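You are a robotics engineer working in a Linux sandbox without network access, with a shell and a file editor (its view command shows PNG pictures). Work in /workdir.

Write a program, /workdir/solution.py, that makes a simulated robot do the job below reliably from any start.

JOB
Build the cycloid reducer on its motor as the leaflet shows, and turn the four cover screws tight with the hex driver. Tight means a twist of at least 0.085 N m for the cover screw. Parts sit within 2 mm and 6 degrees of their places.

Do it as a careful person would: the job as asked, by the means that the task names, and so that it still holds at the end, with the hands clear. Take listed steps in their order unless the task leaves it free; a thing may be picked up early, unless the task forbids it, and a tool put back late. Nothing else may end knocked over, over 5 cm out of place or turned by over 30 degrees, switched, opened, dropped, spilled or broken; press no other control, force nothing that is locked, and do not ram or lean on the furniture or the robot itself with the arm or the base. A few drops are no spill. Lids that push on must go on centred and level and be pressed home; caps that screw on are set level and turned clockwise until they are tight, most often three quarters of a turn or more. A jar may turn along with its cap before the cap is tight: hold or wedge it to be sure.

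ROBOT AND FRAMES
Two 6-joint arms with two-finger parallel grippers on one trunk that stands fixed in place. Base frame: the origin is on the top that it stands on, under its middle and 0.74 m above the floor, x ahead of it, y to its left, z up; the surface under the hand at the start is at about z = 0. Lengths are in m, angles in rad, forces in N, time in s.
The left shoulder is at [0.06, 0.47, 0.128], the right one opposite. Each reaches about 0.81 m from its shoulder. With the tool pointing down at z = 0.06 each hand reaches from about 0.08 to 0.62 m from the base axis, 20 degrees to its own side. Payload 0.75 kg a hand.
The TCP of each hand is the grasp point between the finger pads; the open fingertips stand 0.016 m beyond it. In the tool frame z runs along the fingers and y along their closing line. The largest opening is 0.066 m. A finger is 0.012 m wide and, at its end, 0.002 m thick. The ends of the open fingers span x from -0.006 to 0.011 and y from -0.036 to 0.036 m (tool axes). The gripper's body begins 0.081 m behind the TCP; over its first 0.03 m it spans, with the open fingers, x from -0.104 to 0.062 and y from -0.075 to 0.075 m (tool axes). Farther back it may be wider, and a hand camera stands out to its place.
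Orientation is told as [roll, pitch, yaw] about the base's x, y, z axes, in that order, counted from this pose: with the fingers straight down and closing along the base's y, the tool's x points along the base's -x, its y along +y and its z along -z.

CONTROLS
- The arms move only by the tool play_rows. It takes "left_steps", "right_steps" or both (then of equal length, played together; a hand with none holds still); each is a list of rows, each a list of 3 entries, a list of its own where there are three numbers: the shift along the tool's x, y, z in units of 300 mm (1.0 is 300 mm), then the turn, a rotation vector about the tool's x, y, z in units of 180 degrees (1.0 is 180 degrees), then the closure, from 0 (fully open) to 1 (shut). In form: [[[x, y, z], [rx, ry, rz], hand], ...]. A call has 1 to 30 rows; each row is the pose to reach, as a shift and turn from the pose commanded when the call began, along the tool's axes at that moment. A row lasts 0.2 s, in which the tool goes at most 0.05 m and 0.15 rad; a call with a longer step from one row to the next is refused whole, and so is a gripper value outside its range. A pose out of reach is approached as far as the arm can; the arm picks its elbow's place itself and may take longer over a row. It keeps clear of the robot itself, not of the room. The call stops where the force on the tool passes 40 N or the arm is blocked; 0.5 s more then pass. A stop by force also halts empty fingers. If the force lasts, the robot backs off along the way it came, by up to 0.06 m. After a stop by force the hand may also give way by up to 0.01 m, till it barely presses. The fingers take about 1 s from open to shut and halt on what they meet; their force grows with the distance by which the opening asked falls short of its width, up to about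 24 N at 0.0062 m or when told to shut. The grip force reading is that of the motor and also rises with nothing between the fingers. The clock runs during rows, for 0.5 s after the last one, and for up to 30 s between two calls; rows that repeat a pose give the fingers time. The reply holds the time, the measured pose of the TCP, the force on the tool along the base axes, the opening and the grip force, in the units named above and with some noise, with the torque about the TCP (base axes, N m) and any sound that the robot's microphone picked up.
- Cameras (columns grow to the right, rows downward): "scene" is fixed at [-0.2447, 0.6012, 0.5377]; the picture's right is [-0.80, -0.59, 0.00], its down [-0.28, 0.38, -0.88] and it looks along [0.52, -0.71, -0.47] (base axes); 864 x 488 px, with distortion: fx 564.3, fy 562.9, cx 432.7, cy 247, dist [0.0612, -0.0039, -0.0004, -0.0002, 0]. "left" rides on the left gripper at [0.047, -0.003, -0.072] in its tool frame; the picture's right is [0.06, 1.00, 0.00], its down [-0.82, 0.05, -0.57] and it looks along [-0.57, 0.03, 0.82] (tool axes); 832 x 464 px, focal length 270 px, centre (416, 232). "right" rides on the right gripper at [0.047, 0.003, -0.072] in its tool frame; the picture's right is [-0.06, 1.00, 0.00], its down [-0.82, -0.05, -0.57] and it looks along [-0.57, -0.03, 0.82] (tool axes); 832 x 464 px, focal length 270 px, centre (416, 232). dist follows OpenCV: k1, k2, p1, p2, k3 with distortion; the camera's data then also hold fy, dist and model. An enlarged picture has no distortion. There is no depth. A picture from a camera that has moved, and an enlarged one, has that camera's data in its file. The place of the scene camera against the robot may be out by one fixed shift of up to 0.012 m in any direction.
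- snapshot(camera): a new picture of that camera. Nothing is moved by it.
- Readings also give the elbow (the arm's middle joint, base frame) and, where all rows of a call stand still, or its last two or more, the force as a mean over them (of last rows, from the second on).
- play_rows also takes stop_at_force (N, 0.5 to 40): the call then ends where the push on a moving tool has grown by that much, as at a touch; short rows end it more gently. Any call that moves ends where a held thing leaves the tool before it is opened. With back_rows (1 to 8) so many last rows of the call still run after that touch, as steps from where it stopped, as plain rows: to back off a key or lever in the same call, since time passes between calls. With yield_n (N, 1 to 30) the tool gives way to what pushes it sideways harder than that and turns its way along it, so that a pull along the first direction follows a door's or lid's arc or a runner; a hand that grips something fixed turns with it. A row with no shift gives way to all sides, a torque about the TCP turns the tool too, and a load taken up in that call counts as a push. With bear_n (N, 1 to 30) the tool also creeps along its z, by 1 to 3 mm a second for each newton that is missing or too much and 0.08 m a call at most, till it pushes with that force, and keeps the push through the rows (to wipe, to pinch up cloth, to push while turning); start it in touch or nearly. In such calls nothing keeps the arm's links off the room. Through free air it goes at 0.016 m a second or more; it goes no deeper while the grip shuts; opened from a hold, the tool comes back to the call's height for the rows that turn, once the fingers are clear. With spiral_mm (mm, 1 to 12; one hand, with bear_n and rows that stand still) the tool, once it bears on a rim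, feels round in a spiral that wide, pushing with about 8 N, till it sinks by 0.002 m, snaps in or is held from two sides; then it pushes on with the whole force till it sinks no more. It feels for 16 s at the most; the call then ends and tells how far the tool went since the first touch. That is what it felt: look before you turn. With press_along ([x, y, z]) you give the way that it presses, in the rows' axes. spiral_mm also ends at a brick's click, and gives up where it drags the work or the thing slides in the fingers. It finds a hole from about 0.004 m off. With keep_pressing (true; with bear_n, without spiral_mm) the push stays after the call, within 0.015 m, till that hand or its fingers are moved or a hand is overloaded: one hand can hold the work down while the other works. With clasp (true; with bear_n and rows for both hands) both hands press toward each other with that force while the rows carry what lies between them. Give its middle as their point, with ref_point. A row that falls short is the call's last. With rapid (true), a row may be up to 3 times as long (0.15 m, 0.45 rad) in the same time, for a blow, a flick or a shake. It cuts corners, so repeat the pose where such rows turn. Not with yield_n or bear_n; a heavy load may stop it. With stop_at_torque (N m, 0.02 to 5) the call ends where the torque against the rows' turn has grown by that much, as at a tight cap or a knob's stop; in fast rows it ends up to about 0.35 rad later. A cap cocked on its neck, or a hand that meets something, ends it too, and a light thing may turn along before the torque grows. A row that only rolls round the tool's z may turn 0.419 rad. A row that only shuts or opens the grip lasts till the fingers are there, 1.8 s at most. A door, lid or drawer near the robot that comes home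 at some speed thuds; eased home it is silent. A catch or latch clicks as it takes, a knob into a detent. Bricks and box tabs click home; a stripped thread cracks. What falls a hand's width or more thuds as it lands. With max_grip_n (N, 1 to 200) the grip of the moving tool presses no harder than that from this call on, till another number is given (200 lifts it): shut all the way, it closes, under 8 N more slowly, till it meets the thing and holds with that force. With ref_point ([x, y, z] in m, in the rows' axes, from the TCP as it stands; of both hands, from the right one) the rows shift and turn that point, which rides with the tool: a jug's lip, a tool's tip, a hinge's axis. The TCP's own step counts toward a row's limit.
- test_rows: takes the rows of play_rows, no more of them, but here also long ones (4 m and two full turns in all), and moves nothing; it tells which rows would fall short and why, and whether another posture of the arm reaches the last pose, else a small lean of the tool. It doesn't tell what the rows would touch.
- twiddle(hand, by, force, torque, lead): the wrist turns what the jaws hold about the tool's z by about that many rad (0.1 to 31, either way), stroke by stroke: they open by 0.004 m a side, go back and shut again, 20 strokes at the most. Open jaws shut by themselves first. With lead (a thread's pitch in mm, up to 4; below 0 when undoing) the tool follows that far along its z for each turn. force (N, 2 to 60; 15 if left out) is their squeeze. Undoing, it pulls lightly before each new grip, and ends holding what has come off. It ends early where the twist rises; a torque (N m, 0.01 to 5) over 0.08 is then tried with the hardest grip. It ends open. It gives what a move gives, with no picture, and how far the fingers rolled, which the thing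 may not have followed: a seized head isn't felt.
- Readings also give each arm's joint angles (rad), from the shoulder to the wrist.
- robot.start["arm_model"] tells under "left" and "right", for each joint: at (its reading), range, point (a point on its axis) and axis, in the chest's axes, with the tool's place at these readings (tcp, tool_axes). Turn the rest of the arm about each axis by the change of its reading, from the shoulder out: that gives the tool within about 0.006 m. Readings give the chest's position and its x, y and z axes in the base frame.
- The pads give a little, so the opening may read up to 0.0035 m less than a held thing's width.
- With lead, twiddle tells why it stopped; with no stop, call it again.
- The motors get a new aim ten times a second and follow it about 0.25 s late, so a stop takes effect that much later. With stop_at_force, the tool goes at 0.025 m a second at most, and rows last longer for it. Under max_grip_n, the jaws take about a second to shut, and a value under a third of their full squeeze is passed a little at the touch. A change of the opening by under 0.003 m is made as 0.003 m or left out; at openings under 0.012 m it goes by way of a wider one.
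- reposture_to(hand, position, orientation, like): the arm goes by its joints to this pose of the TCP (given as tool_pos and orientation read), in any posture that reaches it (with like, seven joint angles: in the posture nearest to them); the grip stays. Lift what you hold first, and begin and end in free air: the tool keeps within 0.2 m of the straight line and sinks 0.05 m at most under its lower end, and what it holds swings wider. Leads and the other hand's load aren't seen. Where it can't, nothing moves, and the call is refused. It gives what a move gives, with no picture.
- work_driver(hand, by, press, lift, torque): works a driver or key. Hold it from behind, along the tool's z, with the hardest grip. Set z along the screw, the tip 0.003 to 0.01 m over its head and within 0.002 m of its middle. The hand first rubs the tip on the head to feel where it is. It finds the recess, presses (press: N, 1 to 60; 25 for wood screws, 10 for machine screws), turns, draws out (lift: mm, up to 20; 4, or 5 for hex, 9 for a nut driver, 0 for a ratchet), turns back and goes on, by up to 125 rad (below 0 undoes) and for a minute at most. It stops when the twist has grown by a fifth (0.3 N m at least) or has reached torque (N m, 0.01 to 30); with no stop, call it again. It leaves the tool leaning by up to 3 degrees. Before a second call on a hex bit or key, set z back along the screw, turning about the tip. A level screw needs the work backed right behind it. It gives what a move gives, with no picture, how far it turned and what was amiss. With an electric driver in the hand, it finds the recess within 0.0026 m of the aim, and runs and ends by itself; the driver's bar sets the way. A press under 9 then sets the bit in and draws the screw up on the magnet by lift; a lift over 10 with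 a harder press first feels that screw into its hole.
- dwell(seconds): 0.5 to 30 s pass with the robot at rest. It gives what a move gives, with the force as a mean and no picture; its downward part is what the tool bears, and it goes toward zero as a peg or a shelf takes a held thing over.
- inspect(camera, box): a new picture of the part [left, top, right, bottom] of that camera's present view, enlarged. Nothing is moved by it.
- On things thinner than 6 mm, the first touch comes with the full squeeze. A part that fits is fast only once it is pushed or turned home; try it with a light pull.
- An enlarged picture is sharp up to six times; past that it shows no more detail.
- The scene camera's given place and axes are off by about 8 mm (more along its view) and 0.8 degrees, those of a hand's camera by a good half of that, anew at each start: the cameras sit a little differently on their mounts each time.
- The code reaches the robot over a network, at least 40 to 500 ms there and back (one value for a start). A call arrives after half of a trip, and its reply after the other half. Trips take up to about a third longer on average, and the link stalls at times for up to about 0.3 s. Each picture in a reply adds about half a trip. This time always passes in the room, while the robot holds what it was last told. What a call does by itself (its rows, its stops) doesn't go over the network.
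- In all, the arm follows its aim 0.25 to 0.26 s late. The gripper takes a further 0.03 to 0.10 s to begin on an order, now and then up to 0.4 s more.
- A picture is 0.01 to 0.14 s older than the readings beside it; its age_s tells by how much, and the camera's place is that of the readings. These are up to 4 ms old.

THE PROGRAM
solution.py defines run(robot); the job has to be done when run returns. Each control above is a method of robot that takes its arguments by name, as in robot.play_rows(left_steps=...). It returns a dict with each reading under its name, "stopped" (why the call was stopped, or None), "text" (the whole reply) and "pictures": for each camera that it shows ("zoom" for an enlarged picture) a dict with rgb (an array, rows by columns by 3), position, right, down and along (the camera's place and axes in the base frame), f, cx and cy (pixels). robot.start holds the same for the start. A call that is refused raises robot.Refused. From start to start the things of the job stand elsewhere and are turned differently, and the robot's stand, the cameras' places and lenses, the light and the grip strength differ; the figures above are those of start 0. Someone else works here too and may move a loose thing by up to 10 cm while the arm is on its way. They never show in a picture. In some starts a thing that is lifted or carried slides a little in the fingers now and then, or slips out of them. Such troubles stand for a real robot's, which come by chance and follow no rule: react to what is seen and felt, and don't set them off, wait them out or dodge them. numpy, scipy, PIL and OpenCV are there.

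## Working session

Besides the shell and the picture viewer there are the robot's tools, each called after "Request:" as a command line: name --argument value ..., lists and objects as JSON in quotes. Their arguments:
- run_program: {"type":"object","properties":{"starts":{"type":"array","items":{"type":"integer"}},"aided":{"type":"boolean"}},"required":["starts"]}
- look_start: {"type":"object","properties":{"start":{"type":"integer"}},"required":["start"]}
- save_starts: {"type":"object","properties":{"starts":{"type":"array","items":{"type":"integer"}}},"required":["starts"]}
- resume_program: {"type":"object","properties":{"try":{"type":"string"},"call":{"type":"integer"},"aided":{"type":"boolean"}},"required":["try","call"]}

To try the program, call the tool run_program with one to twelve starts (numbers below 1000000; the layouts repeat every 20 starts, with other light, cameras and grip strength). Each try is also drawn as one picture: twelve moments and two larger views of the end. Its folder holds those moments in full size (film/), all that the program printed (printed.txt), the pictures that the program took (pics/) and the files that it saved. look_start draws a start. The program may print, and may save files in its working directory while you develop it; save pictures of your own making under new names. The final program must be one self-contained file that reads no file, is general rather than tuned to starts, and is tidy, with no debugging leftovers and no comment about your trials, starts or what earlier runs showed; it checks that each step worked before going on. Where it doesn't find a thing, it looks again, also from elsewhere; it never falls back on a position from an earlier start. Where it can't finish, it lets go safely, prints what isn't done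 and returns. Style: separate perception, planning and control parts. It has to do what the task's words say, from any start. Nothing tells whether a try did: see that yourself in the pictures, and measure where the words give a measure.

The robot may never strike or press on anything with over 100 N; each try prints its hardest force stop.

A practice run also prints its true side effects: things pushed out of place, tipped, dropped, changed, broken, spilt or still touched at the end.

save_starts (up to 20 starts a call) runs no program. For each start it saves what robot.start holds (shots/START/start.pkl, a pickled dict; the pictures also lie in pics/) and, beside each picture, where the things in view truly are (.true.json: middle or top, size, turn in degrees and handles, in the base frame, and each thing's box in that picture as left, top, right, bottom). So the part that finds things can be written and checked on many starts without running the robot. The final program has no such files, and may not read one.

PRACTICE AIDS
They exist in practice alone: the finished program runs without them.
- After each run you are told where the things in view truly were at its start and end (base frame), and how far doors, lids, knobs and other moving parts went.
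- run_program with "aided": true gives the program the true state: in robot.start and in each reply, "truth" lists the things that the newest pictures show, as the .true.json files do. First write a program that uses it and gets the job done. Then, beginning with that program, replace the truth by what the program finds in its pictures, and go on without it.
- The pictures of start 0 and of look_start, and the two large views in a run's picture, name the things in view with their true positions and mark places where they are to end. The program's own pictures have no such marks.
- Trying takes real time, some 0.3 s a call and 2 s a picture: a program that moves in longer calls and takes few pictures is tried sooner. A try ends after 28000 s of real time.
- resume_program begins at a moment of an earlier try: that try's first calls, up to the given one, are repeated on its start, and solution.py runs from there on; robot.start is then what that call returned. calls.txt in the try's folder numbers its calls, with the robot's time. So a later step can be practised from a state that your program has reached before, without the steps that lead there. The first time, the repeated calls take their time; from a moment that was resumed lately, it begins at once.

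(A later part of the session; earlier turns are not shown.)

View /workdir/v/m.png

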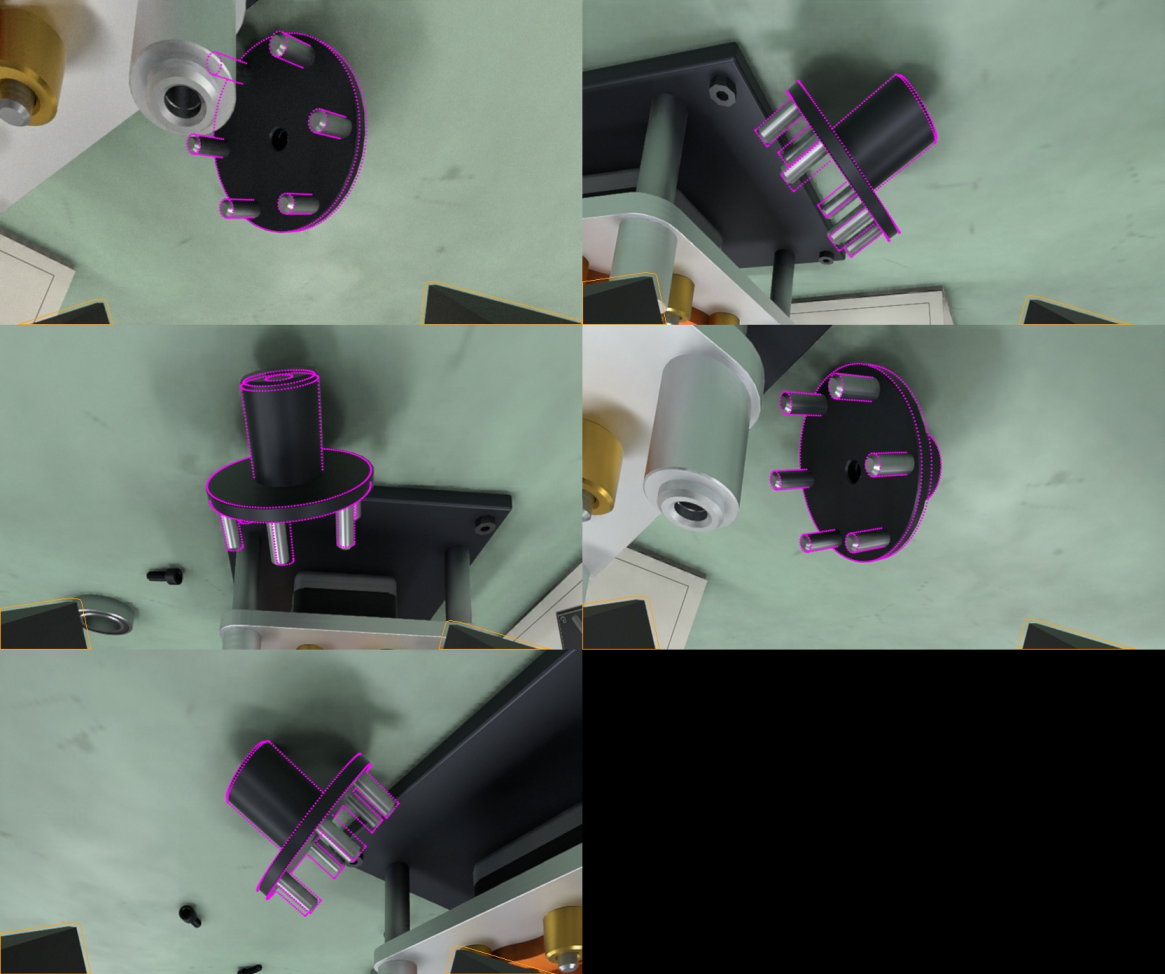

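```bash
cd /workdir && wc -l src/*.py && cat src/c3_fit.py
```

```text
   120 src/a_math.py
   272 src/b_vision.py
   173 src/c1_parts.py
   176 src/c2_spot.py
   208 src/c3_fit.py
    85 src/d_chain.py
    65 src/d_chain2.py
   128 src/e1_plan.py
   176 src/e2_scene.py
   252 src/e3_grasp.py
    52 src/e4_drive.py
   189 src/f_arm.py
   173 src/g_cell.py
   185 src/h_fit.py
   246 src/i_drive.py
   109 src/z_run.py
  2609 total
# ======================================================================================
# Perception: the exact pose of one thing in a close view
# ======================================================================================


def spans(width, step):
    """Values about zero, at most step apart, that cover this width."""
    return np.linspace(-width / 2, width / 2, 1 + 2 * math.ceil(width / 2 / step))


def fit_fingers(view, hand, opening):
    view.blocked[:] = 0
    guesses = [shifted(hand, depth * unit(hand[:3, 3] - view.camera[:3, 3])) for depth in spans(0.024, 0.004)]
    return locate(view, finger_shape(opening), guesses, 0.02, [0.006] * 3 + [0.009] * 3, 0.7 * MM, 4)


def fit_motor(view, shape, guess, reach, sweep):
    """The bare motor.  Only its pins tell its quarter turns apart, so these are compared once its outline is found."""
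    sight, spread, fits = unit(guess[:3, 3] - view.camera[:3, 3]), [0.02] * 3 + [0.1] * 3, []
    for turns in np.array_split(spans(sweep, 0.06), math.ceil(sweep / 1.6)):
        guesses = [shifted(guess, depth * sight) @ pose(rotation=rot_z(turn))
                   for turn in turns for depth in spans(0.8 * reach, 0.01)]
        fits.append(locate(view, shape, guesses, reach, spread, 1.5 * MM + reach / 80, 5))
    outline = max(fits, key=lambda fit: fit.share).pose
    if sweep > math.pi:
        fits += [fit_edges([view], shape, outline @ pose(rotation=rot_z(k * math.pi / 2)), spread) for k in range(4)]
    return max(fits, key=lambda fit: fit.share)


def fit_resting(view, kind, placement, reach, sweep=0.0):
    """A thing that rests near this pose, turned by up to half the sweep about the vertical."""
    middle = apply(placement, kind.middle)
    turns = sweep > 0 or (kind is not FLANGE and (kind.period > 0 or abs(placement[2, 2]) < 0.9))
    guesses = [turned(placement, middle, turn * UP) for turn in spans(sweep, 8 * DEG)]
    spread = [0.005, 0.005, 0.002, 0.005, 0.005, 0.1 if turns else 0.001]
    return locate(view, kind.shape_at(placement), guesses, reach, spread, kind.grain, frame=pose(middle))


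def fit_tumbled(view, kind, middle):
    """A thing near this point, at any slant."""
    step, reach = 12 * DEG, 0.012 + 0.3 * kind.size
    rotations = [rot_z(yaw) @ rot_y(tilt) @ rot_z(spin - yaw)
                 for tilt in np.arange(0, min(max(4 * step, kind.tilts[-1] + 2 * step), math.pi) + 0.01, step)
                 for yaw in np.linspace(0, 2 * math.pi, 1 + int(30 * math.sin(tilt)), endpoint=False)
                 for spin in np.linspace(0, kind.period, 1 + min(int(kind.period / step), 5), endpoint=False)]
    sight, spread, fits = unit(middle - view.camera[:3, 3]), [0.01] * 3 + [0.15] * 3, []
    for depth in (-0.014, 0, 0.014):
        guesses = [pose(middle + depth * sight - rotation @ kind.middle, rotation) for rotation in rotations]
        fits.append(locate(view, kind.shape, guesses, reach, spread, kind.size / 16, 8, pose(middle)))
    best = max(fits, key=lambda fit: fit.share)
    guesses = [best.pose @ pose(rotation=rot_z(turn)) for turn in spans(kind.period, 8 * DEG)]
    return locate(view, kind.shape, guesses, 0.002, spread, kind.grain, frame=pose(middle))


def colour_share(view, kind, placement):
    """How much of a thing in this pose has the colour of its kind."""
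    cover = view.outline(placed(kind.slabs, placement), 0)
    return (view.colours[kind.colour] * cover).sum() / ((view.colours["any"] * cover).sum() + 1)


def fit_fallen(view, kind, placement, reach):
    """A thing near this place: at rest in one of its ways, caught over its seat, or leaning on something."""
    middle, floor, fits = apply(placement, kind.middle), apply(placement, kind.points)[:, 2].min(), []
    tries = [(kind.resting(np.array([*middle[:2], floor]), heading(placement[:3, 0]), tilt),
              2 * math.pi if 0.1 < tilt < 3.0 else kind.period) for tilt in kind.tilts]
    if kind in (SCREW, BEARING) and middle[2] > PLATE_HEIGHT and placement[2, 2] > 0.6:
        tries.insert(0, (placement, 0.0))
    for guess, sweep in tries:
        fits.append(fit_resting(view, kind, guess, reach, sweep))
        if fits[-1].share > 0.75:
            return fits[-1]
    best = max(fits, key=lambda fit: fit.share)
    if best.share < 0.55 or floor > 0.005:
        tumbled = fit_tumbled(view, kind, middle)
        if tumbled.share > best.share + 0.06 and colour_share(view, kind, tumbled.pose) > 0.25:
            return tumbled
    return best


def pin_contrast(view, flange):
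    """How much the hue changes across the outlines of the pins of a flange in this pose."""
    points, pixels, normals = visible_edges(view, FLANGE.shape, flange)
    inner, outer = view.sample(pixels + np.array([[[-1.5]], [[1.5]]]) * normals, 1.0)
    step = (outer - inner)[points[:, 2] < 0.016]
    return np.linalg.norm(step - 0.75 * step.mean(1, keepdims=True), axis=1).sum() / (len(step) + 5)


def tip_contrast(view, screw):
    """How clearly (0 to 1) the tip of a screw in this pose stands out."""
    points, pixels, normals = visible_edges(view, held_screw_shape(), screw)
    tip = points[:, 2] < 0.7 * MM
    if not tip.any():
        return 0.0
    inner, outer = view.sample(pixels[tip] + np.array([[[-2]], [[2]]]) * normals[tip], 1.0)
    return np.minimum(np.linalg.norm(outer - inner, axis=1) / 40, 1).sum() / (tip.sum() + 3)


def fit_held_screw(view, hand, held, play):
    """Its head alone hardly shows how a screw leans, so the fit with the clearest tip is taken."""
    view.blocked[:], pads = 0, hand @ pose(PAD)
    spread = [0.002, 0.0007, 0.002, 0.025, 0.06, 0.025]
    fits = [locate(view, held_screw_shape(), [turned(hand @ held, pads[:3, 3], turn * hand[:3, 1])], 0.003 * play, spread,
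                   0.3 * MM, 2, pads) for turn in spans(0.4 * play, 0.05)]
    swings = [angle_between(fit.pose[:3, 2], (hand @ held)[:3, 2]) / (0.2 * play) for fit in fits]
    merits = [fit.share * tip_contrast(view, fit.pose) * math.exp(-swing ** 2) for fit, swing in zip(fits, swings)]
    return fits[np.argmax(merits)]


def handle_overlap(view):
    """A function that tells how well (0 to 1) the driver's handle, in a pose, covers the red patch in this view."""
    size = view.width // 3, view.height // 3
    red, blocked = (cv2.resize(mask, size, interpolation=cv2.INTER_AREA) for mask in (view.colours["ruddy"], view.blocked))
    _, labels, patches, _ = cv2.connectedComponentsWithStats(np.uint8(red > 0.5))
    red = labels == np.argmax(np.r_[0, patches[1:, cv2.CC_STAT_AREA]])

    def overlap(placement):
        pixels = view.project(apply(placement, HANDLE_RINGS * MM)) * size / (view.width, view.height) - 0.5
        pixels, cover = np.clip(16 * pixels, -1e5, 1e5).astype(np.int32), np.zeros_like(blocked)
        for rings in (pixels[:2], pixels[1:]):
            cv2.fillConvexPoly(cover, cv2.convexHull(rings.reshape(-1, 2)), 1, shift=4)
        cover = cover > blocked
        return np.count_nonzero(cover & red) / max(np.count_nonzero(cover | red), 1)
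    return overlap


def fit_held_driver(view, hand, held):
    """The driver where it was in the fingers, unless its red handle shows that it has slid or swung from there."""
    overlap, pads = handle_overlap(view), hand @ pose(HANDLE_PAD)
    spread = np.array([0.001, 0.0005, 0.001, 0.025, 0.04, 0.025])

    def slid(by):
        return pads @ twist_pose(np.r_[by, 0] * spread) @ inverse(pads) @ hand @ held

    fits = [fit_edges([view], DRIVER.shape, hand @ held, spread, np.geomspace(1.5, 0.3, 7), pads),
            locate(view, DRIVER.shape, [hand @ held], 0.003, spread, DRIVER.grain, frame=pads)]
    if overlap(fits[0].pose) < 0.95 or fits[0].share < 0.55:
        for swing in (0, -6, 6):
            corners = np.r_[0, 0, 0, 0, swing] + np.vstack([np.zeros(5), np.diag([5, 1, 5, 1, 3])])
            rough = minimize(lambda by: -overlap(slid(by)), corners[0], method="Nelder-Mead",
                             options={"initial_simplex": corners, "xatol": 0.1, "fatol": 0.001})
            fits.append(locate(view, DRIVER.shape, [slid(rough.x)], 0.002, 2 * spread, DRIVER.grain, frame=pads))
    fit = fits[np.argmax([fit.share + 3 * overlap(fit.pose) + 0.01 * (fit is fits[0]) for fit in fits])]
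    return fit if overlap(fit.pose) > 0.85 else Fit(fit.pose)


def fit_held(view, kind, hand, held, play=1.0):
    """A thing between the fingers: it can slide along them and turn about their closing line."""
    if kind is DRIVER:
        return fit_held_driver(view, hand, held)
    if kind is SCREW:
        return fit_held_screw(view, hand, held, play)
    pads = hand @ pose(PAD)
    guesses = [shifted(turned(hand @ held, pads[:3, 3], turn * hand[:3, 1]), depth * hand[:3, 2])
               for turn in spans(0.3 * (play - 1), 0.08) for depth in spans(0.008 * (play - 1), 0.004)]
    spread = [0.002, 0.0007, 0.002, 0.025, 0.06, 0.025]
    fit = locate(view, kind.shape, guesses, 0.003 * play, spread, kind.grain, frame=pads)
    if kind is FLANGE:
        fit.pose = max((fit.pose @ pose(rotation=rot_z(turn)) for turn in spans(24 * DEG, 0.4 * DEG)),
                       key=lambda placement: pin_contrast(view, placement))
    return fit


def fit_assembly(view, shape, motor):
    return locate(view, shape, [motor], 0.003, [0.002, 0.002, 0.002, 0.01, 0.01, 0.01], keep=2)


def fit_seated(view, kind, seat, heights, play=0.0004):
    """A thing that is on its seat's axis, within play, but perhaps not down."""
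    shape = kind.shape_at(seat)
    spread, frame = [play, play, 0.003, 0.02, 0.02, 0.08 if kind.period else 0.001], shifted(seat, kind.middle)
    return max((fit_edges([view], shape, shifted(seat, height * UP), spread, (1.4, 1.0, 0.7, 0.5, 0.35, 0.3), frame)
                for height in heights), key=lambda fit: fit.share)


def fit_placed(view, kind, seat, highest):
    """A part that was let go over its seat.  A screw or the bearing may have caught there at a slant."""
    heights = np.arange(0, highest + 0.005, 0.002)
    fit = fit_seated(view, kind, seat, heights[:-1])
    if fit.share > 0.7 or kind not in (SCREW, BEARING):
        return fit
    leans, reach = ((0.08, 0.17, 0.26, 0.35), 0.001) if kind is SCREW else (np.arange(0.1, 0.9, 0.15), 0.005)
    guesses = [turned(shifted(seat, height * UP), apply(seat, height * UP), lean * level(way))
               for height in (heights[-6:] if kind is SCREW else heights[-11::2]) for lean in leans for way in np.arange(12) * 30 * DEG]
    askew = locate(view, kind.shape_at(seat), guesses, reach, [reach, reach, 0.002, 0.06, 0.06, 0.001], kind.grain, 8)
    return askew if askew.share > fit.share + 0.1 else fit


def fit_hole(view, mouth, reach):
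    """The mouth of a hole in the cover or in the driver's stand, which is within reach of this point."""
    return locate(view, Shape(0.3, 0.5).ring(3.35, 0), [pose(mouth)], reach, [0.003, 0.003, 0.0002] + [0.002] * 3,
                  0.3 * MM, level=True)


def cam_twist(view, seat):
    """By how much the cam is turned from this pose, going by where its red ends at the flat of its bore."""
    across, along = np.meshgrid(np.arange(-8.8, -5.6, 0.02) * MM, np.linspace(-2.8, 2.8, 15) * MM)
    colours = view.sample(view.project(apply(seat, np.dstack([across, along, np.full(along.shape, CAM.height)]))))
    fall = gaussian_filter1d(colours[..., 0] - colours[..., 1], 4, order=1)
    return -math.atan(theilslopes(across[0, fall.argmin(1)], along[:, 0])[0])


def fit_socket(view, screw):
    """How the socket is turned in a screw that has this pose."""
    spread, frame = [0.0001] * 3 + [0.002, 0.002, 0.1], screw @ pose(SCREW.height * UP)
    return max((fit_edges([view], socket_shape(), screw @ pose(rotation=rot_z(turn)), spread, (0.3, 0.2, 0.15, 0.12), frame)
                for turn in np.arange(8) * 7.5 * DEG), key=lambda fit: fit.share)
```

```bash
cd /workdir && cat src/e2_scene.py && cat u71.py
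```

```text
# ======================================================================================
# Planning: what stands where
# ======================================================================================

MOTOR_SLABS = ([slab(-60, -49, 2, (84, 64)), slab(-49, 0, 8, (55, 55)), slab(0, 16, 5), slab(0, 27, 3)]
               + [slab(0, 21, 3, at=at) for at in PINS] + [slab(0, 29, 9, at=at) for at in POSTS])
RACK_SLABS = [slab(0, 16, 0, (80, 12)), slab(0, 4, 0, (91, 12))]
STAND_SLABS = [slab(0, 45, 0, (18, 18)), slab(0, 4, 0, (31, 18))]
LEAFLET_SLABS = [(pose([0.094, 0, 0.121], rot_y(28.5 * DEG)), np.array([0.025, 0.218, 0.154]), 0.0),
                 slab(0, 120, 0, (60, 218), (135, 0))]
UNKNOWN_SLABS = [slab(0, 150, 0, (400, 600), (400, 0)), slab(0, 280, 0, (140, 600), (700, 0))]
ROBOT_SLABS = ([slab(0, 44, 50), slab(0, 102, 36), (pose([-0.093, 0, 0.4], rot_y(-0.3)), np.array([0, 0, 0.33]), 0.02)]
               + [slab(0, high, radius, at=(60, y)) for high, radius in ((24, 110), (104, 86), (155, 54)) for y in (-470, 470)])


TIPPED = 53 * DEG
STAND_DEPTH = 0.041
COVER_TOP = 0.0327
TIGHT_HEIGHT = COVER_TOP - 0.016
CAM_SEAT = pose([0.003, 0, 0])


class Seat:
    """A part's place in the motor's frame.  It may first meet something at entry above there,
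    and the fingers have to bring it to within slack.  It is looked at from rise above."""

    def __init__(self, kind, placement, entry, slack=0.0025):
        self.kind, self.pose, self.entry, self.slack = kind, placement, entry, slack
        self.rise = entry + (0.024 if kind is SCREW else 0.018)


class Thing:
    """A part or the driver."""

    def __init__(self, kind, placement, seated=False):
        self.kind, self.pose, self.seated, self.tight = kind, placement, seated, False

    @property
    def middle(self):
        return apply(self.pose, self.kind.middle)

    @property
    def top(self):
        return apply(self.pose, self.kind.height * UP)

    @property
    def on_motor(self):
        return self.middle[2] > PLATE_HEIGHT

    @property
    def tipped(self):
        return angle_between(self.pose[:3, 2], UP) > self.kind.tilts[0] + TIPPED


class Scene:
    """The fixtures, by name, the loose and the fitted things, and the places where a part was sought in vain."""

    SLABS = {"motor": MOTOR_SLABS, "rack": RACK_SLABS, "stand": STAND_SLABS, "leaflet": LEAFLET_SLABS,
             "unknown": UNKNOWN_SLABS}

    def __init__(self):
        self.fixtures, self.things, self.tool, self.blanks = {"unknown": pose()}, [], None, []

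    def seated(self, kind):
        return [thing for thing in self.things if thing.kind is kind and thing.seated]

    def loose(self, kind):
        return [thing for thing in self.things if thing.kind is kind and not thing.seated]

    def obstacles(self, without=None, things=True):
        slabs = list(ROBOT_SLABS)
        for name, placement in self.fixtures.items():
            slabs += placed(self.SLABS[name], placement)
        for thing in self.things if things else ():
            if thing is not without:
                slabs += placed(thing.kind.slabs, thing.pose)
        return Obstacles(slabs)

    def next_seat(self, kind):
        count = len(self.seated(kind))
        if kind is ROLLER:
            return Seat(kind, pose([*PINS[count] * MM, 0]), 0.021)
        if kind is CAM:
            return Seat(kind, CAM_SEAT, 0.027)
        if kind is DISC:
            return Seat(kind, CAM_SEAT @ pose(rotation=rot_z(30 * DEG)), 0.021)
        if kind is FLANGE:
            return Seat(kind, pose(0.0005 * UP, rot_z(30 * DEG)), 0.021)
        if kind is BEARING:
            return Seat(kind, pose(0.022 * UP), 0.029, 0.031)
        if kind is COVER:
            return Seat(kind, pose(0.026 * UP), 0.025, 0.0015)
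        return Seat(kind, pose([*POSTS[count] * MM, 0.023]), 0.010)

    def assembly(self):
        """The shape of the motor with what has been fitted to it, screws apart."""
        shape = motor_shape()
        for thing in self.things:
            if thing.seated and thing.kind not in (SCREW, DRIVER):
                shape.add(thing.kind.shape, inverse(self.fixtures["motor"]) @ thing.pose)
        return shape

    def find_fixtures(self, views):
        """Takes the rack, the leaflet and the driver in its stand from views of the bench; True if all were seen."""
        names = ["rack", "leaflet"]
        found = {name: spot(views, name) for name in [*names, "driver"]}
        if not all(found.values()):
            return False
        self.fixtures.pop("unknown", None)
        self.fixtures.update({name: found[name][0][1] for name in names})
        place = found["driver"][0][1][:3, 3]
        self.fixtures["stand"] = pose(place, self.fixtures["rack"][:3, :3])
        self.tool = Thing(DRIVER, pose(place + 0.004 * UP), seated=True)
        self.things = [self.tool]
        return True

    def missing(self, kind):
        return kind.count - sum(thing.kind is kind for thing in self.things)

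    def doubts(self, thing):
        return sum(norm((thing.middle - blank)[:2]) < thing.kind.size for blank in self.blanks)

    def let_fall(self, thing, placement):
        """Takes it that a thing has fallen straight down from this pose."""
        obstacles, thing.pose = self.obstacles(thing), placement
        while obstacles.gaps(apply(thing.pose, thing.kind.points)).min() > MM:
            thing.pose = shifted(thing.pose, -MM * UP)

    def on_bench(self, kind, groups, cover):
        """The parts of a kind that these groups of views show on the bench, where cover doesn't hide it."""
        hits = sorted([(*hit, views) for views in groups for hit in spot(views, kind.name)], key=lambda hit: -hit[0])
        brass = Obstacles(placed(RACK_SLABS, self.fixtures["rack"]) + placed(STAND_SLABS, self.fixtures["stand"]))
        for _, found, views in hits:
            point = found[:3, 3] + 0.007 * UP
            eyes = [view.camera[:3, 3] for view in views if view.shows(view.project(point))[0]]
            fixture = kind.colour == "brass" and brass.distances(found[None, :3, 3] + 0.002 * UP).min() < 0.004
            if not fixture and not all(cover.hides(point, eye) for eye in eyes):
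                place = self.obstacles(things=False).support(point)
                yield Thing(kind, kind.resting(place, heading(found[:3, 0]), kind.tilts[0]))

    def by_colour(self, kind, views):
        """Parts of a kind, at any height, that would account for what is left of its colour in the views.

        Dark ones stand out only over the motor's plate.
        """
        known = ROBOT_SLABS + [block for thing in self.things if thing.kind.colour == kind.colour
                               for block in placed(thing.kind.slabs, thing.pose)]
        for name in ("rack", "stand", "leaflet"):
            known += placed(self.SLABS[name], self.fixtures[name])
        masks = [view.colours[kind.colour] * (1 - view.outline(known, 0.008)) for view in views]
        half, floor = (0.06, PLATE_HEIGHT) if kind.colour == "dark" else (0.4, 0.0)
        middle = self.fixtures["motor"][:3, 3] * (1, 1, 0)
        for point in spot_aloft(views, masks, middle + (-half, -half, floor + 0.005), middle + (half, half, 0.125), kind.size):
            yield Thing(kind, pose(point - kind.middle))

    def admit(self, thing):
        near = [other for other in self.loose(thing.kind) if norm((other.middle - thing.middle)[:2]) < thing.kind.size]
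        if self.missing(thing.kind) and not near:
            self.things.append(thing)

    def find_parts(self, views, wanted=None):
        """Replaces the loose parts by those that the views show, and follows up weaker leads for the kind wanted."""
        former = [thing for thing in self.things if thing.on_motor and not thing.seated]
        self.things = [thing for thing in self.things if thing.seated]
        cover, leads = self.obstacles(), []
        for kind in filter(self.missing, PARTS):
            for thing in self.on_bench(kind, [views], cover):
                leads.append(thing) if self.doubts(thing) else self.admit(thing)
        if wanted and self.missing(wanted):
            leads = [thing for thing in former + leads if thing.kind is wanted] + list(self.by_colour(wanted, views))
            if not self.loose(wanted) and wanted in PARTS:
                leads += self.on_bench(wanted, [[view] for view in views], self.obstacles())
            for thing in sorted(leads, key=self.doubts):
                if self.doubts(thing) < 2 or not self.loose(wanted):
                    self.admit(thing)

from dev import *
import json,glob
from PIL import Image
def old_job(f):
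    job,_=pickle.load(open(f,'rb'));job.scene.blanks=[]
    for A in job.cell.arms:
        if 'given_lens' not in A.__dict__:
            A.given_lens=L=object.__new__(GivenLens);L.seat,L.shift,L.turn=A.given_mount,A.lens_shift,np.zeros(3)
    return job
def views(job,d,a,b):
    V=[]
    for f in sorted(glob.glob(d+'/pics/*_zoom.json')):
        if a<=int(f.split('/')[-1][:-10])<=b:
            p=json.load(open(f));p['rgb']=np.array(Image.open(f[:-4]+'png').convert('RGB'));v=View(p);A=job.cell.arms[int(v.camera[1,3]<0)]
            if abs(v.f-490)>10: continue
            H=A.chain.true_hand(A.chain.angles(A.given_lens.reading(v.camera)));v.camera=H@A.mount;block_fingers(v,H,.066);V.append(v)
    return V
if __name__=='__main__':
    job=old_job('runs/077_start196/state_637.pkl');S=job.scene;V=views(job,'runs/077_start196',660,686);print(len(V))
    t0=time.time();S.find_parts(V,ROLLER);print(time.time()-t0,[t.middle*1000 for t in S.loose(ROLLER)],[t.middle*1000 for t in S.by_colour(ROLLER,V)],S.fixtures['motor'][:3,3])
    pickle.dump(job,open('v/job196.pkl','wb'))
    for f in sorted(glob.glob('runs/075_start169/fits/*fallen_flange.pkl'))[3:]:
        n,a,k,P,tr=pickle.load(open(f,'rb'));G['truth']=tr;t0=time.time();r=fit_fallen(*a);t1=time.time();u=fit_tumbled(a[0],FLANGE,apply(a[2],FLANGE.middle))
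        print(f[-22:],'%.2f %.0f %s %.1fs | %.2f %.0f %s col %.2f %.1fs'%(r.share,angle_between(r.pose[:3,2],UP)/DEG,terr(FLANGE,r.pose),t1-t0,u.share,angle_between(u.pose[:3,2],UP)/DEG,terr(FLANGE,u.pose),colour_share(a[0],FLANGE,u.pose),time.time()-t1))
        cv2.imwrite('v/fl_%s.jpg'%f[-21:-18],overlay(a[0],FLANGE.shape,r.pose))
```

```bash
cd /workdir && cat src/e3_grasp.py src/z_run.py
```

```text
# ======================================================================================
# Planning: views and grasps
# ======================================================================================

TIP_CORNERS = np.array([[8.6, 0, 17.0], [-1.25, 0, 16.7]]) * MM
FULL_OPENING = 0.066
PLAY = 0.009
HOVER = 0.035

Grasp = collections.namedtuple("Grasp", "hand width cost")
Plan = collections.namedtuple("Plan", "cost arm grasp target", defaults=(math.inf, None, None, None))


class Aim:
    """How far from where it was seen a hole is to be sought, judged by the tries so far.

    reach is how far off the hole's middle a try is still likely to go in.
    """

    STEP = 0.2 * MM
    SHIFTS = np.moveaxis(np.mgrid[-20:21, -20:21, :1][..., 0], 0, 2) * STEP

    def __init__(self, reach):
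        self.reach, self.belief = reach, self.near(0 * UP, 0.8 * MM)

    def near(self, shift, width):
        return np.exp(-0.5 * (np.linalg.norm((self.SHIFTS - shift)[..., :2], axis=2) / width) ** 2)

    @property
    def shift(self):
        return self.SHIFTS.reshape(-1, 3)[gaussian_filter(self.belief, (self.reach + 0.2 * MM) / self.STEP).argmax()]

    def learn(self, shift, entered):
        chance = 0.8 * self.near(shift, self.reach)
        belief = self.belief * (chance + 0.01 if entered else 1 - chance)
        self.belief = gaussian_filter(belief / belief.sum(), 0.7)


def vantage(chain, mount, point, rotation, distance, off_axis=14 * DEG):
    """The joint angles at which the camera sees the point from this distance, clear of the fingers."""
    sight = mount[:3, 3] + distance * np.array([-math.sin(off_axis), 0, math.cos(off_axis)])
    return chain.reach(pose(point - rotation @ sight, rotation))


def survey_postures(chain, aside):
    """Postures from which one arm's camera covers its half of the bench, moved outward by aside."""
    postures = []
    for x, y, yaw, pitch in ((0.16, 0.22, 0, 0.42), (0.22, 0.22, 0, 0.2), (0.3, 0.22, 0, 0.05), (0.37, 0.22, 0, -0.12),
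                             (0.42, 0.22, 0, -0.3), (0.27, 0.16, -1.1, -0.15)):
        options = (chain.reach(pose([x, (y + aside) * chain.outward, 0.32], hand_rotation(yaw * chain.outward, pitch - less)))
                   for less in (0, 0.08, 0.16, 0.24, 0.32))
        postures += [angles for angles in options if strain(chain, angles) < math.inf][:1]
    return postures


def choose_vantage(obstacles, arm, point, distance, pitches, setbacks):
    """An easy posture from which the arm has a free view of the point, or None."""
    options = []
    for rank, pitch in enumerate(pitches):
        for yaw in YAWS:
            angles = vantage(arm.chain, arm.mount, point, hand_rotation(yaw, pitch), distance)
            if strain(arm.chain, angles) < math.inf:
                cost = strain(arm.chain, angles) + setback_cost(setbacks, arm, arm.chain.true_hand(angles))
                options.append((cost + 0.1 * rank + 0.1 * abs(angles[5]), angles))
    for _, angles in sorted(options, key=lambda option: option[0]):
        eye = apply(arm.chain.true_hand(angles), arm.mount[:3, 3])
        if obstacles.arm_gap(arm.chain, angles, FULL_OPENING) > 0.02 and not obstacles.hides(point, eye):
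            return angles
    return None


def tips_below_pad(rotation):
    return ((PAD - TIP_CORNERS) @ rotation.T)[:, 2].max()


def upright_grasp(kind, yaw, pitch):
    """The hand in the frame of a standing part."""
    rotation = hand_rotation(yaw, pitch)
    return pose((kind.floor + tips_below_pad(rotation)) * UP - rotation @ PAD, rotation)


def grasps(kind, placement, rough):
    """The ways to take a part that rests in this pose.  Rough ones do for moving it but not for fitting it."""
    axis = placement[:3, 2]
    if angle_between(axis, UP) < TIPPED:
        in_view = {FLANGE: [-24, -30, -36, -46], SCREW: [0, -12, -24, 46, 52]}
        pitches = np.array(in_view[kind] if kind in in_view and not rough else [0, -12, 12, -24, 24, -36, 36, -46]) * DEG
        yaws = [yaw for yaw in YAWS if abs(placement[2, :3] @ level(yaw + math.pi / 2)) < 0.12]
        return [Grasp(upright_grasp(kind, yaw, pitch), kind.width, 0.8 * abs(pitch)) for pitch in pitches for yaw in yaws]
    floor = apply(placement, kind.points)[:, 2].min()
    ways = [(180, -42, 0, 0.0), (180, -32, 0, 0.3), (180, -50, 0, 0.3), (0, 42, 0, 0.6), (0, 52, 0, 0.5), (0, 62, 0, 0.7)]
    if kind is SCREW and axis[2] > -0.6:
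        ways = [(180, -32, 0, 0.0), (180, -26, 0, 0.3), (180, -38, 0, 0.5)]
    if rough:
        skews = ((0, 0), (90, 0.7), (25, 1), (-25, 1), (45, 2), (-45, 2), (68, 2), (-68, 2))[:8 if kind.size < 0.02 else 1]
        ways += [(skew + flip, pitch, aside, cost + 0.5 * abs(pitch) * DEG + 0.6 * abs(aside)) for skew, cost in skews
                 for flip in (0, 180) for pitch in (0, -15, 15, -30, 30, -42) for aside in (0, -2.5, 2.5)]
    found = []
    for yaw, pitch, aside, cost in ways:
        rotation, lengthwise = hand_rotation(heading(axis) + yaw * DEG, pitch * DEG), math.sin(yaw * DEG) ** 2
        centre = apply(placement, kind.hold * UP + lengthwise * (kind.middle - kind.hold * UP))
        width = np.ptp(apply(placement, kind.points) @ rotation[:, 1]) - 0.016 * lengthwise * (1 - lengthwise)
        pad = np.array([*centre[:2], max(centre[2] - 0.05 * width, floor + 0.3 * MM + tips_below_pad(rotation))])
        pad += (aside * MM - (pad[2] - centre[2]) * math.tan(pitch * DEG)) * level(heading(axis) + yaw * DEG)
        found.append(Grasp(inverse(placement) @ pose(pad - rotation @ PAD, rotation), width, cost))
    return sorted(found, key=lambda grasp: grasp.cost)


def approach_cost(obstacles, chain, hand, opening, rise):
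    """How awkward it is to come straight down to this pose from rise above it; inf where it can't be done."""
    cost, postures = 0.0, []
    for lift in (rise, 0, rise / 2):
        postures.append(chain.reach(shifted(hand, lift * UP)))
        cost = max(cost, strain(chain, postures[-1]))
        if cost == math.inf or np.abs(postures[0] - postures[-1]).max() > 0.8:
            return math.inf
    depth = -hand_spheres(round(opening, 3))[:, 2]
    wanted, spare = np.interp(depth, (-0.017, 0.0, 0.08), (0.001, 0.003, 0.007)), math.inf
    for lift in (0.0012, 0.012, rise):
        spare = min(spare, (obstacles.hand_gaps(shifted(hand, lift * UP), opening) / wanted).min())
        if spare < 0.3:
            return math.inf
    if obstacles.arm_gap(chain, postures[0], opening) < 0.001:
        return math.inf
    return cost + 1.5 * max(0.0, 1.5 - spare) ** 2 + 0.1 * abs(postures[1][3])


class Planner:
    """Chooses arm, grasp and target for moving one thing.  setbacks are (arm, hand pose) that went wrong."""

    def __init__(self, scene, arms, thing, setbacks):
        self.scene, self.arms, self.thing, self.kind, self.setbacks = scene, arms, thing, thing.kind, setbacks
        self.obstacles, self.known = scene.obstacles(thing), {}

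    def cost(self, arm, hand, width, rise):
        key = arm.side, width, rise, (hand.round(4) + 0.0).tobytes()
            self.known[key] = approach_cost(self.obstacles, arm.chain, hand, width + PLAY, rise)
            if self.known[key] < math.inf:
                self.known[key] += setback_cost(self.setbacks, arm, hand)

    def best_target(self, arm, grasp, targets, rise, start, bound=math.inf):
        """targets are (extra cost, pose), the cheapest first; start is the posture that the arm comes from."""
        best = Plan(bound)
        for extra, target in targets:
            if extra >= best.cost:
                break
            cost = extra + self.cost(arm, target @ grasp.hand, grasp.width, rise)
            if cost < best.cost:
                cost += 0.05 * norm(arm.chain.reach(target @ grasp.hand) - start)
                best = min(best, Plan(cost, arm, grasp, target), key=lambda plan: plan.cost)
        return best

    def transfer(self, placement, targets, rise, rough=False, bound=math.inf):
        """The cheapest way from this pose to one of the targets in one grasp; no arm if none is under the bound."""
        best = Plan(bound)
        for grasp in grasps(self.kind, placement, rough):
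            if grasp.cost + targets[0][0] >= best.cost:
                break
            for arm in self.arms:
                hand = placement @ grasp.hand
                cost = grasp.cost + self.cost(arm, hand, grasp.width, HOVER)
                if cost < best.cost:
                    plan = self.best_target(arm, grasp, targets, rise, arm.chain.reach(hand), best.cost - cost)
                    best = plan._replace(cost=plan.cost + cost) if plan.arm else best
        return best

    def free_places(self):
        """Places on the bench with room all round, the roomiest first."""
        grid = np.array([(x, y, 0) for x in np.arange(0.1, 0.5, 0.01) for y in np.arange(-0.4, 0.41, 0.01)])
        room = np.minimum(*(self.obstacles.distances(grid + (0, 0, z)).min(0) + z / 2 for z in (0.002, 0.05)))
        merit = np.minimum(room - self.kind.size, 0.06) - 0.05 * np.linalg.norm(grid - (0.25, 0, 0), axis=1)
        places = []
        while len(places) < 14 and merit.max() > 0.004:
            places.append(grid[merit.argmax()])
            merit[np.linalg.norm(grid - places[-1], axis=1) < 0.07] = -1
        return places

    def bench_poses(self, tilt, spin=None, count=14):
        """Poses on the free places at this tilt; the thing is turned by spin about its own axis, or as it is now."""
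        spin = -heading(-self.thing.pose[2]) if spin is None else spin
        return [self.kind.resting(place, yaw, tilt) @ pose(rotation=rot_z(spin))
                for place in self.free_places[:count] for yaw in YAWS[::2]]

    def resting_poses(self):
        """Poses on the free places in which the thing rests most as it does now."""
        tilt = angle_between(self.thing.pose[:3, 2], UP)
        return self.bench_poses(min(self.kind.tilts, key=lambda rest: abs(rest - tilt)), None if tilt > TIPPED else 0.0)

    def righted_poses(self):
        """Targets in which a tipped thing rests one step nearer to its proper way, or from which it sinks to that."""
        tilt = max(rest for rest in self.kind.tilts if rest < angle_between(self.thing.pose[:3, 2], UP) - 30 * DEG)
        slants = (0, 12, 24) if self.kind is FLANGE or tilt else (0, 10)
        return [(0.05 * slant, stop) for slant in slants for stop in self.bench_poses(tilt + slant * DEG, count=7)]

    def relay(self, targets, rise, bound):
        """The cheapest way to a place on the bench from where the thing can go on to one of the targets."""
        stops = [(self.transfer(stop, targets, rise, bound=bound).cost, stop) for stop in self.resting_poses()]
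        stops = sorted((stop for stop in stops if stop[0] < bound), key=lambda stop: stop[0])
        return self.transfer(self.thing.pose, stops, HOVER, True, bound) if stops else Plan()

    def targets(self, seat):
        return [(0.0, seat @ turn) for turn in self.kind.turns()]

    def direct(self, seat, rise):
        return Plan() if self.thing.tipped else self.transfer(self.thing.pose, self.targets(seat), rise)

    def toward(self, targets, rise):
        """A plan, and whether it ends at one of the targets."""
        direct = self.transfer(self.thing.pose, targets, rise)
        relay = self.relay(targets, rise, min(direct.cost, 12) - 1) if direct.cost > 1.8 else Plan()
        return (relay, False) if relay.arm else (direct, True)

    def plan(self, seat, rise):
        """A plan, and whether it ends at the seat; a tipped part is first stood up on the bench."""
        if self.thing.tipped:
            return self.toward(self.righted_poses(), HOVER)[0], False
        return self.toward(self.targets(seat), rise)

    def put_away(self, arm):
        """Where on the bench this arm can leave the thing that it holds: the driver as flat as the hand allows."""
        grasp = Grasp(inverse(arm.held), arm.opening, 0.0)
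        if self.kind is DRIVER:
            stops = [(0.3 * slope, stop) for slope in range(0, 40, 6)
                     for stop in self.bench_poses((90 - slope) * DEG, -heading(grasp.hand[:3, 2]))]
        else:
            stops = [(0.0, stop) for stop in self.resting_poses()]
        return self.best_target(arm, grasp, stops, HOVER, arm.angles)

    def press(self, targets, opening):
        """How to bring the open fingertips level with its top, on either side; targets are (extra cost, its pose)."""
        plans = []
        for pitch in np.array([0, -10, -20]) * DEG:
            rotation = hand_rotation(0, pitch)
            hand = pose(self.kind.height * UP - rotation @ TIP_CORNERS.mean(0), rotation)
            for arm in self.arms:
                costs = [(extra + approach_cost(self.obstacles, arm.chain, target @ hand, opening, 0.06), target)
                         for extra, target in targets]
                cost, target = min(costs, key=lambda pair: pair[0])
                cost += 3 * abs(pitch) + norm(arm.chain.shoulder - target[:3, 3])
                cost += setback_cost(self.setbacks, arm, target @ hand)
                plans.append(Plan(cost, arm, Grasp(hand, opening, 0.0), target) if cost < math.inf else Plan())
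        return min(plans, key=lambda plan: plan.cost)


def setback_cost(setbacks, arm, hand):
    return sum(2.5 * math.exp(-norm(difference(hand, other) / np.repeat((0.06, 0.6), 3)) ** 2)
               for culprit, other in setbacks if culprit is arm)


# ======================================================================================
# The job
# ======================================================================================


class Job:
    def __init__(self, robot):
        self.robot, self.cell = robot, Cell(robot)
        self.scene, self.scout = self.cell.scene, Scout(self.cell)
        self.fitter = Fitter(self.cell, self.scout)
        self.driver = Driver(self.cell, self.scout, self.fitter)
        self.unsure, self.cam_true = False, False

    def persist(self, step, tries):
        """Runs a step; after trouble it backs off and tries again."""
        for _ in range(tries):
            try:
                return step()
            except (Trouble, self.robot.Refused) as trouble:
                print("Trying again, since", trouble)
                with contextlib.suppress(Trouble, self.robot.Refused):
                    self.back_off()
        raise Trouble("too many tries")

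    def back_off(self):
        """Remembers where it went wrong, and lifts the hand off whatever it touches."""
        arm, self.unsure = self.cell.active, True
        self.cell.setbacks.append((arm, arm.hand))
        if arm.load and (arm.opening < 0.6 * arm.load.kind.width or arm.squeeze < 3):
            self.scene.let_fall(arm.load, arm.hand @ arm.held)
            arm.load = None
        if not arm.load:
            arm.grip(max(arm.opening, FULL_OPENING * (1 - arm.closure)) + PLAY * (arm.closure == 1))
        if arm.hand[2, 3] < 0.25:
            arm.rise(HOVER)

    def empty_hands(self):
        for arm in self.cell.arms:
            if arm.load:
                plan = self.cell.planner(arm.load).put_away(arm)
                if plan.arm is None:
                    raise Trouble("no place to set the %s down" % arm.load.kind.name)
                self.fitter.set_down(arm, plan.target)

    def fit_next(self, kind):
        self.empty_hands()
        if self.unsure or not self.scene.loose(kind):
            self.scene.find_parts(self.scout.views(self.scout.survey()), kind)
            self.unsure = False
        if not self.scene.loose(kind):
            raise Trouble("no %s is to be seen" % kind.name)
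        self.fitter.fit(self.scene.next_seat(kind))

    def fit_all(self, kind):
        while len(self.scene.seated(kind)) < kind.count:
            self.cell.setbacks.clear()
            self.scene.blanks.clear()
            self.persist(lambda: self.fit_next(kind), 12)

    def tighten_all(self):
        """Tightens the screws crosswise, and comes back to those that gave too much trouble."""
        screws = self.scene.seated(SCREW)
        screws = screws[::2] + screws[1::2]
        for screw in screws * 2:
            if not screw.tight:
                others = [other for other in screws if other is not screw and not other.tight]
                self.cell.setbacks.clear()
                with contextlib.suppress(Trouble):
                    self.persist(lambda: self.driver.tighten([screw, *others]), 5)

    def build(self):
        self.persist(self.scout.get_bearings, 6)
        for kind in PARTS:
            self.fit_all(kind)
            if kind is DISC and not self.scene.seated(FLANGE):
                with contextlib.suppress(Trouble):
                    self.persist(self.fitter.true_cam, 2)
                    self.cam_true = True
        self.tighten_all()

    def park_both(self):
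        for arm in sorted(self.cell.arms, key=lambda arm: arm is not self.cell.active):
            self.cell.park(arm)

    def leave(self):
        """Puts the driver into its stand and anything that is still held on the bench, and draws the arms back."""
        for step in (self.driver.stow, self.empty_hands, self.park_both):
            with contextlib.suppress(Trouble):
                self.persist(step, 4)

    def undone(self):
        missing = {kind: kind.count - len(self.scene.seated(kind)) for kind in PARTS}
        faults = ["%s: %d of %d not fitted" % (kind.name, count, kind.count) for kind, count in missing.items() if count]
        slack = SCREW.count - sum(screw.tight for screw in self.scene.seated(SCREW))
        if slack:
            faults.append("screw: %d of %d not tight" % (slack, SCREW.count))
        if not self.cam_true:
            faults.append("the cam is not known to be set true")
        if self.scene.tool and not self.scene.tool.seated:
            faults.append("the driver is not back in its stand")
        return faults + ["the %s is still in the hand" % arm.load.kind.name for arm in self.cell.arms if arm.load]


def run(robot):
    job = Job(robot)
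    with contextlib.suppress(Trouble):
        job.build()
    job.leave()
    print("Not done: " + "; ".join(job.undone()) if job.undone() else "The reducer is built and its screws are tight.")
```

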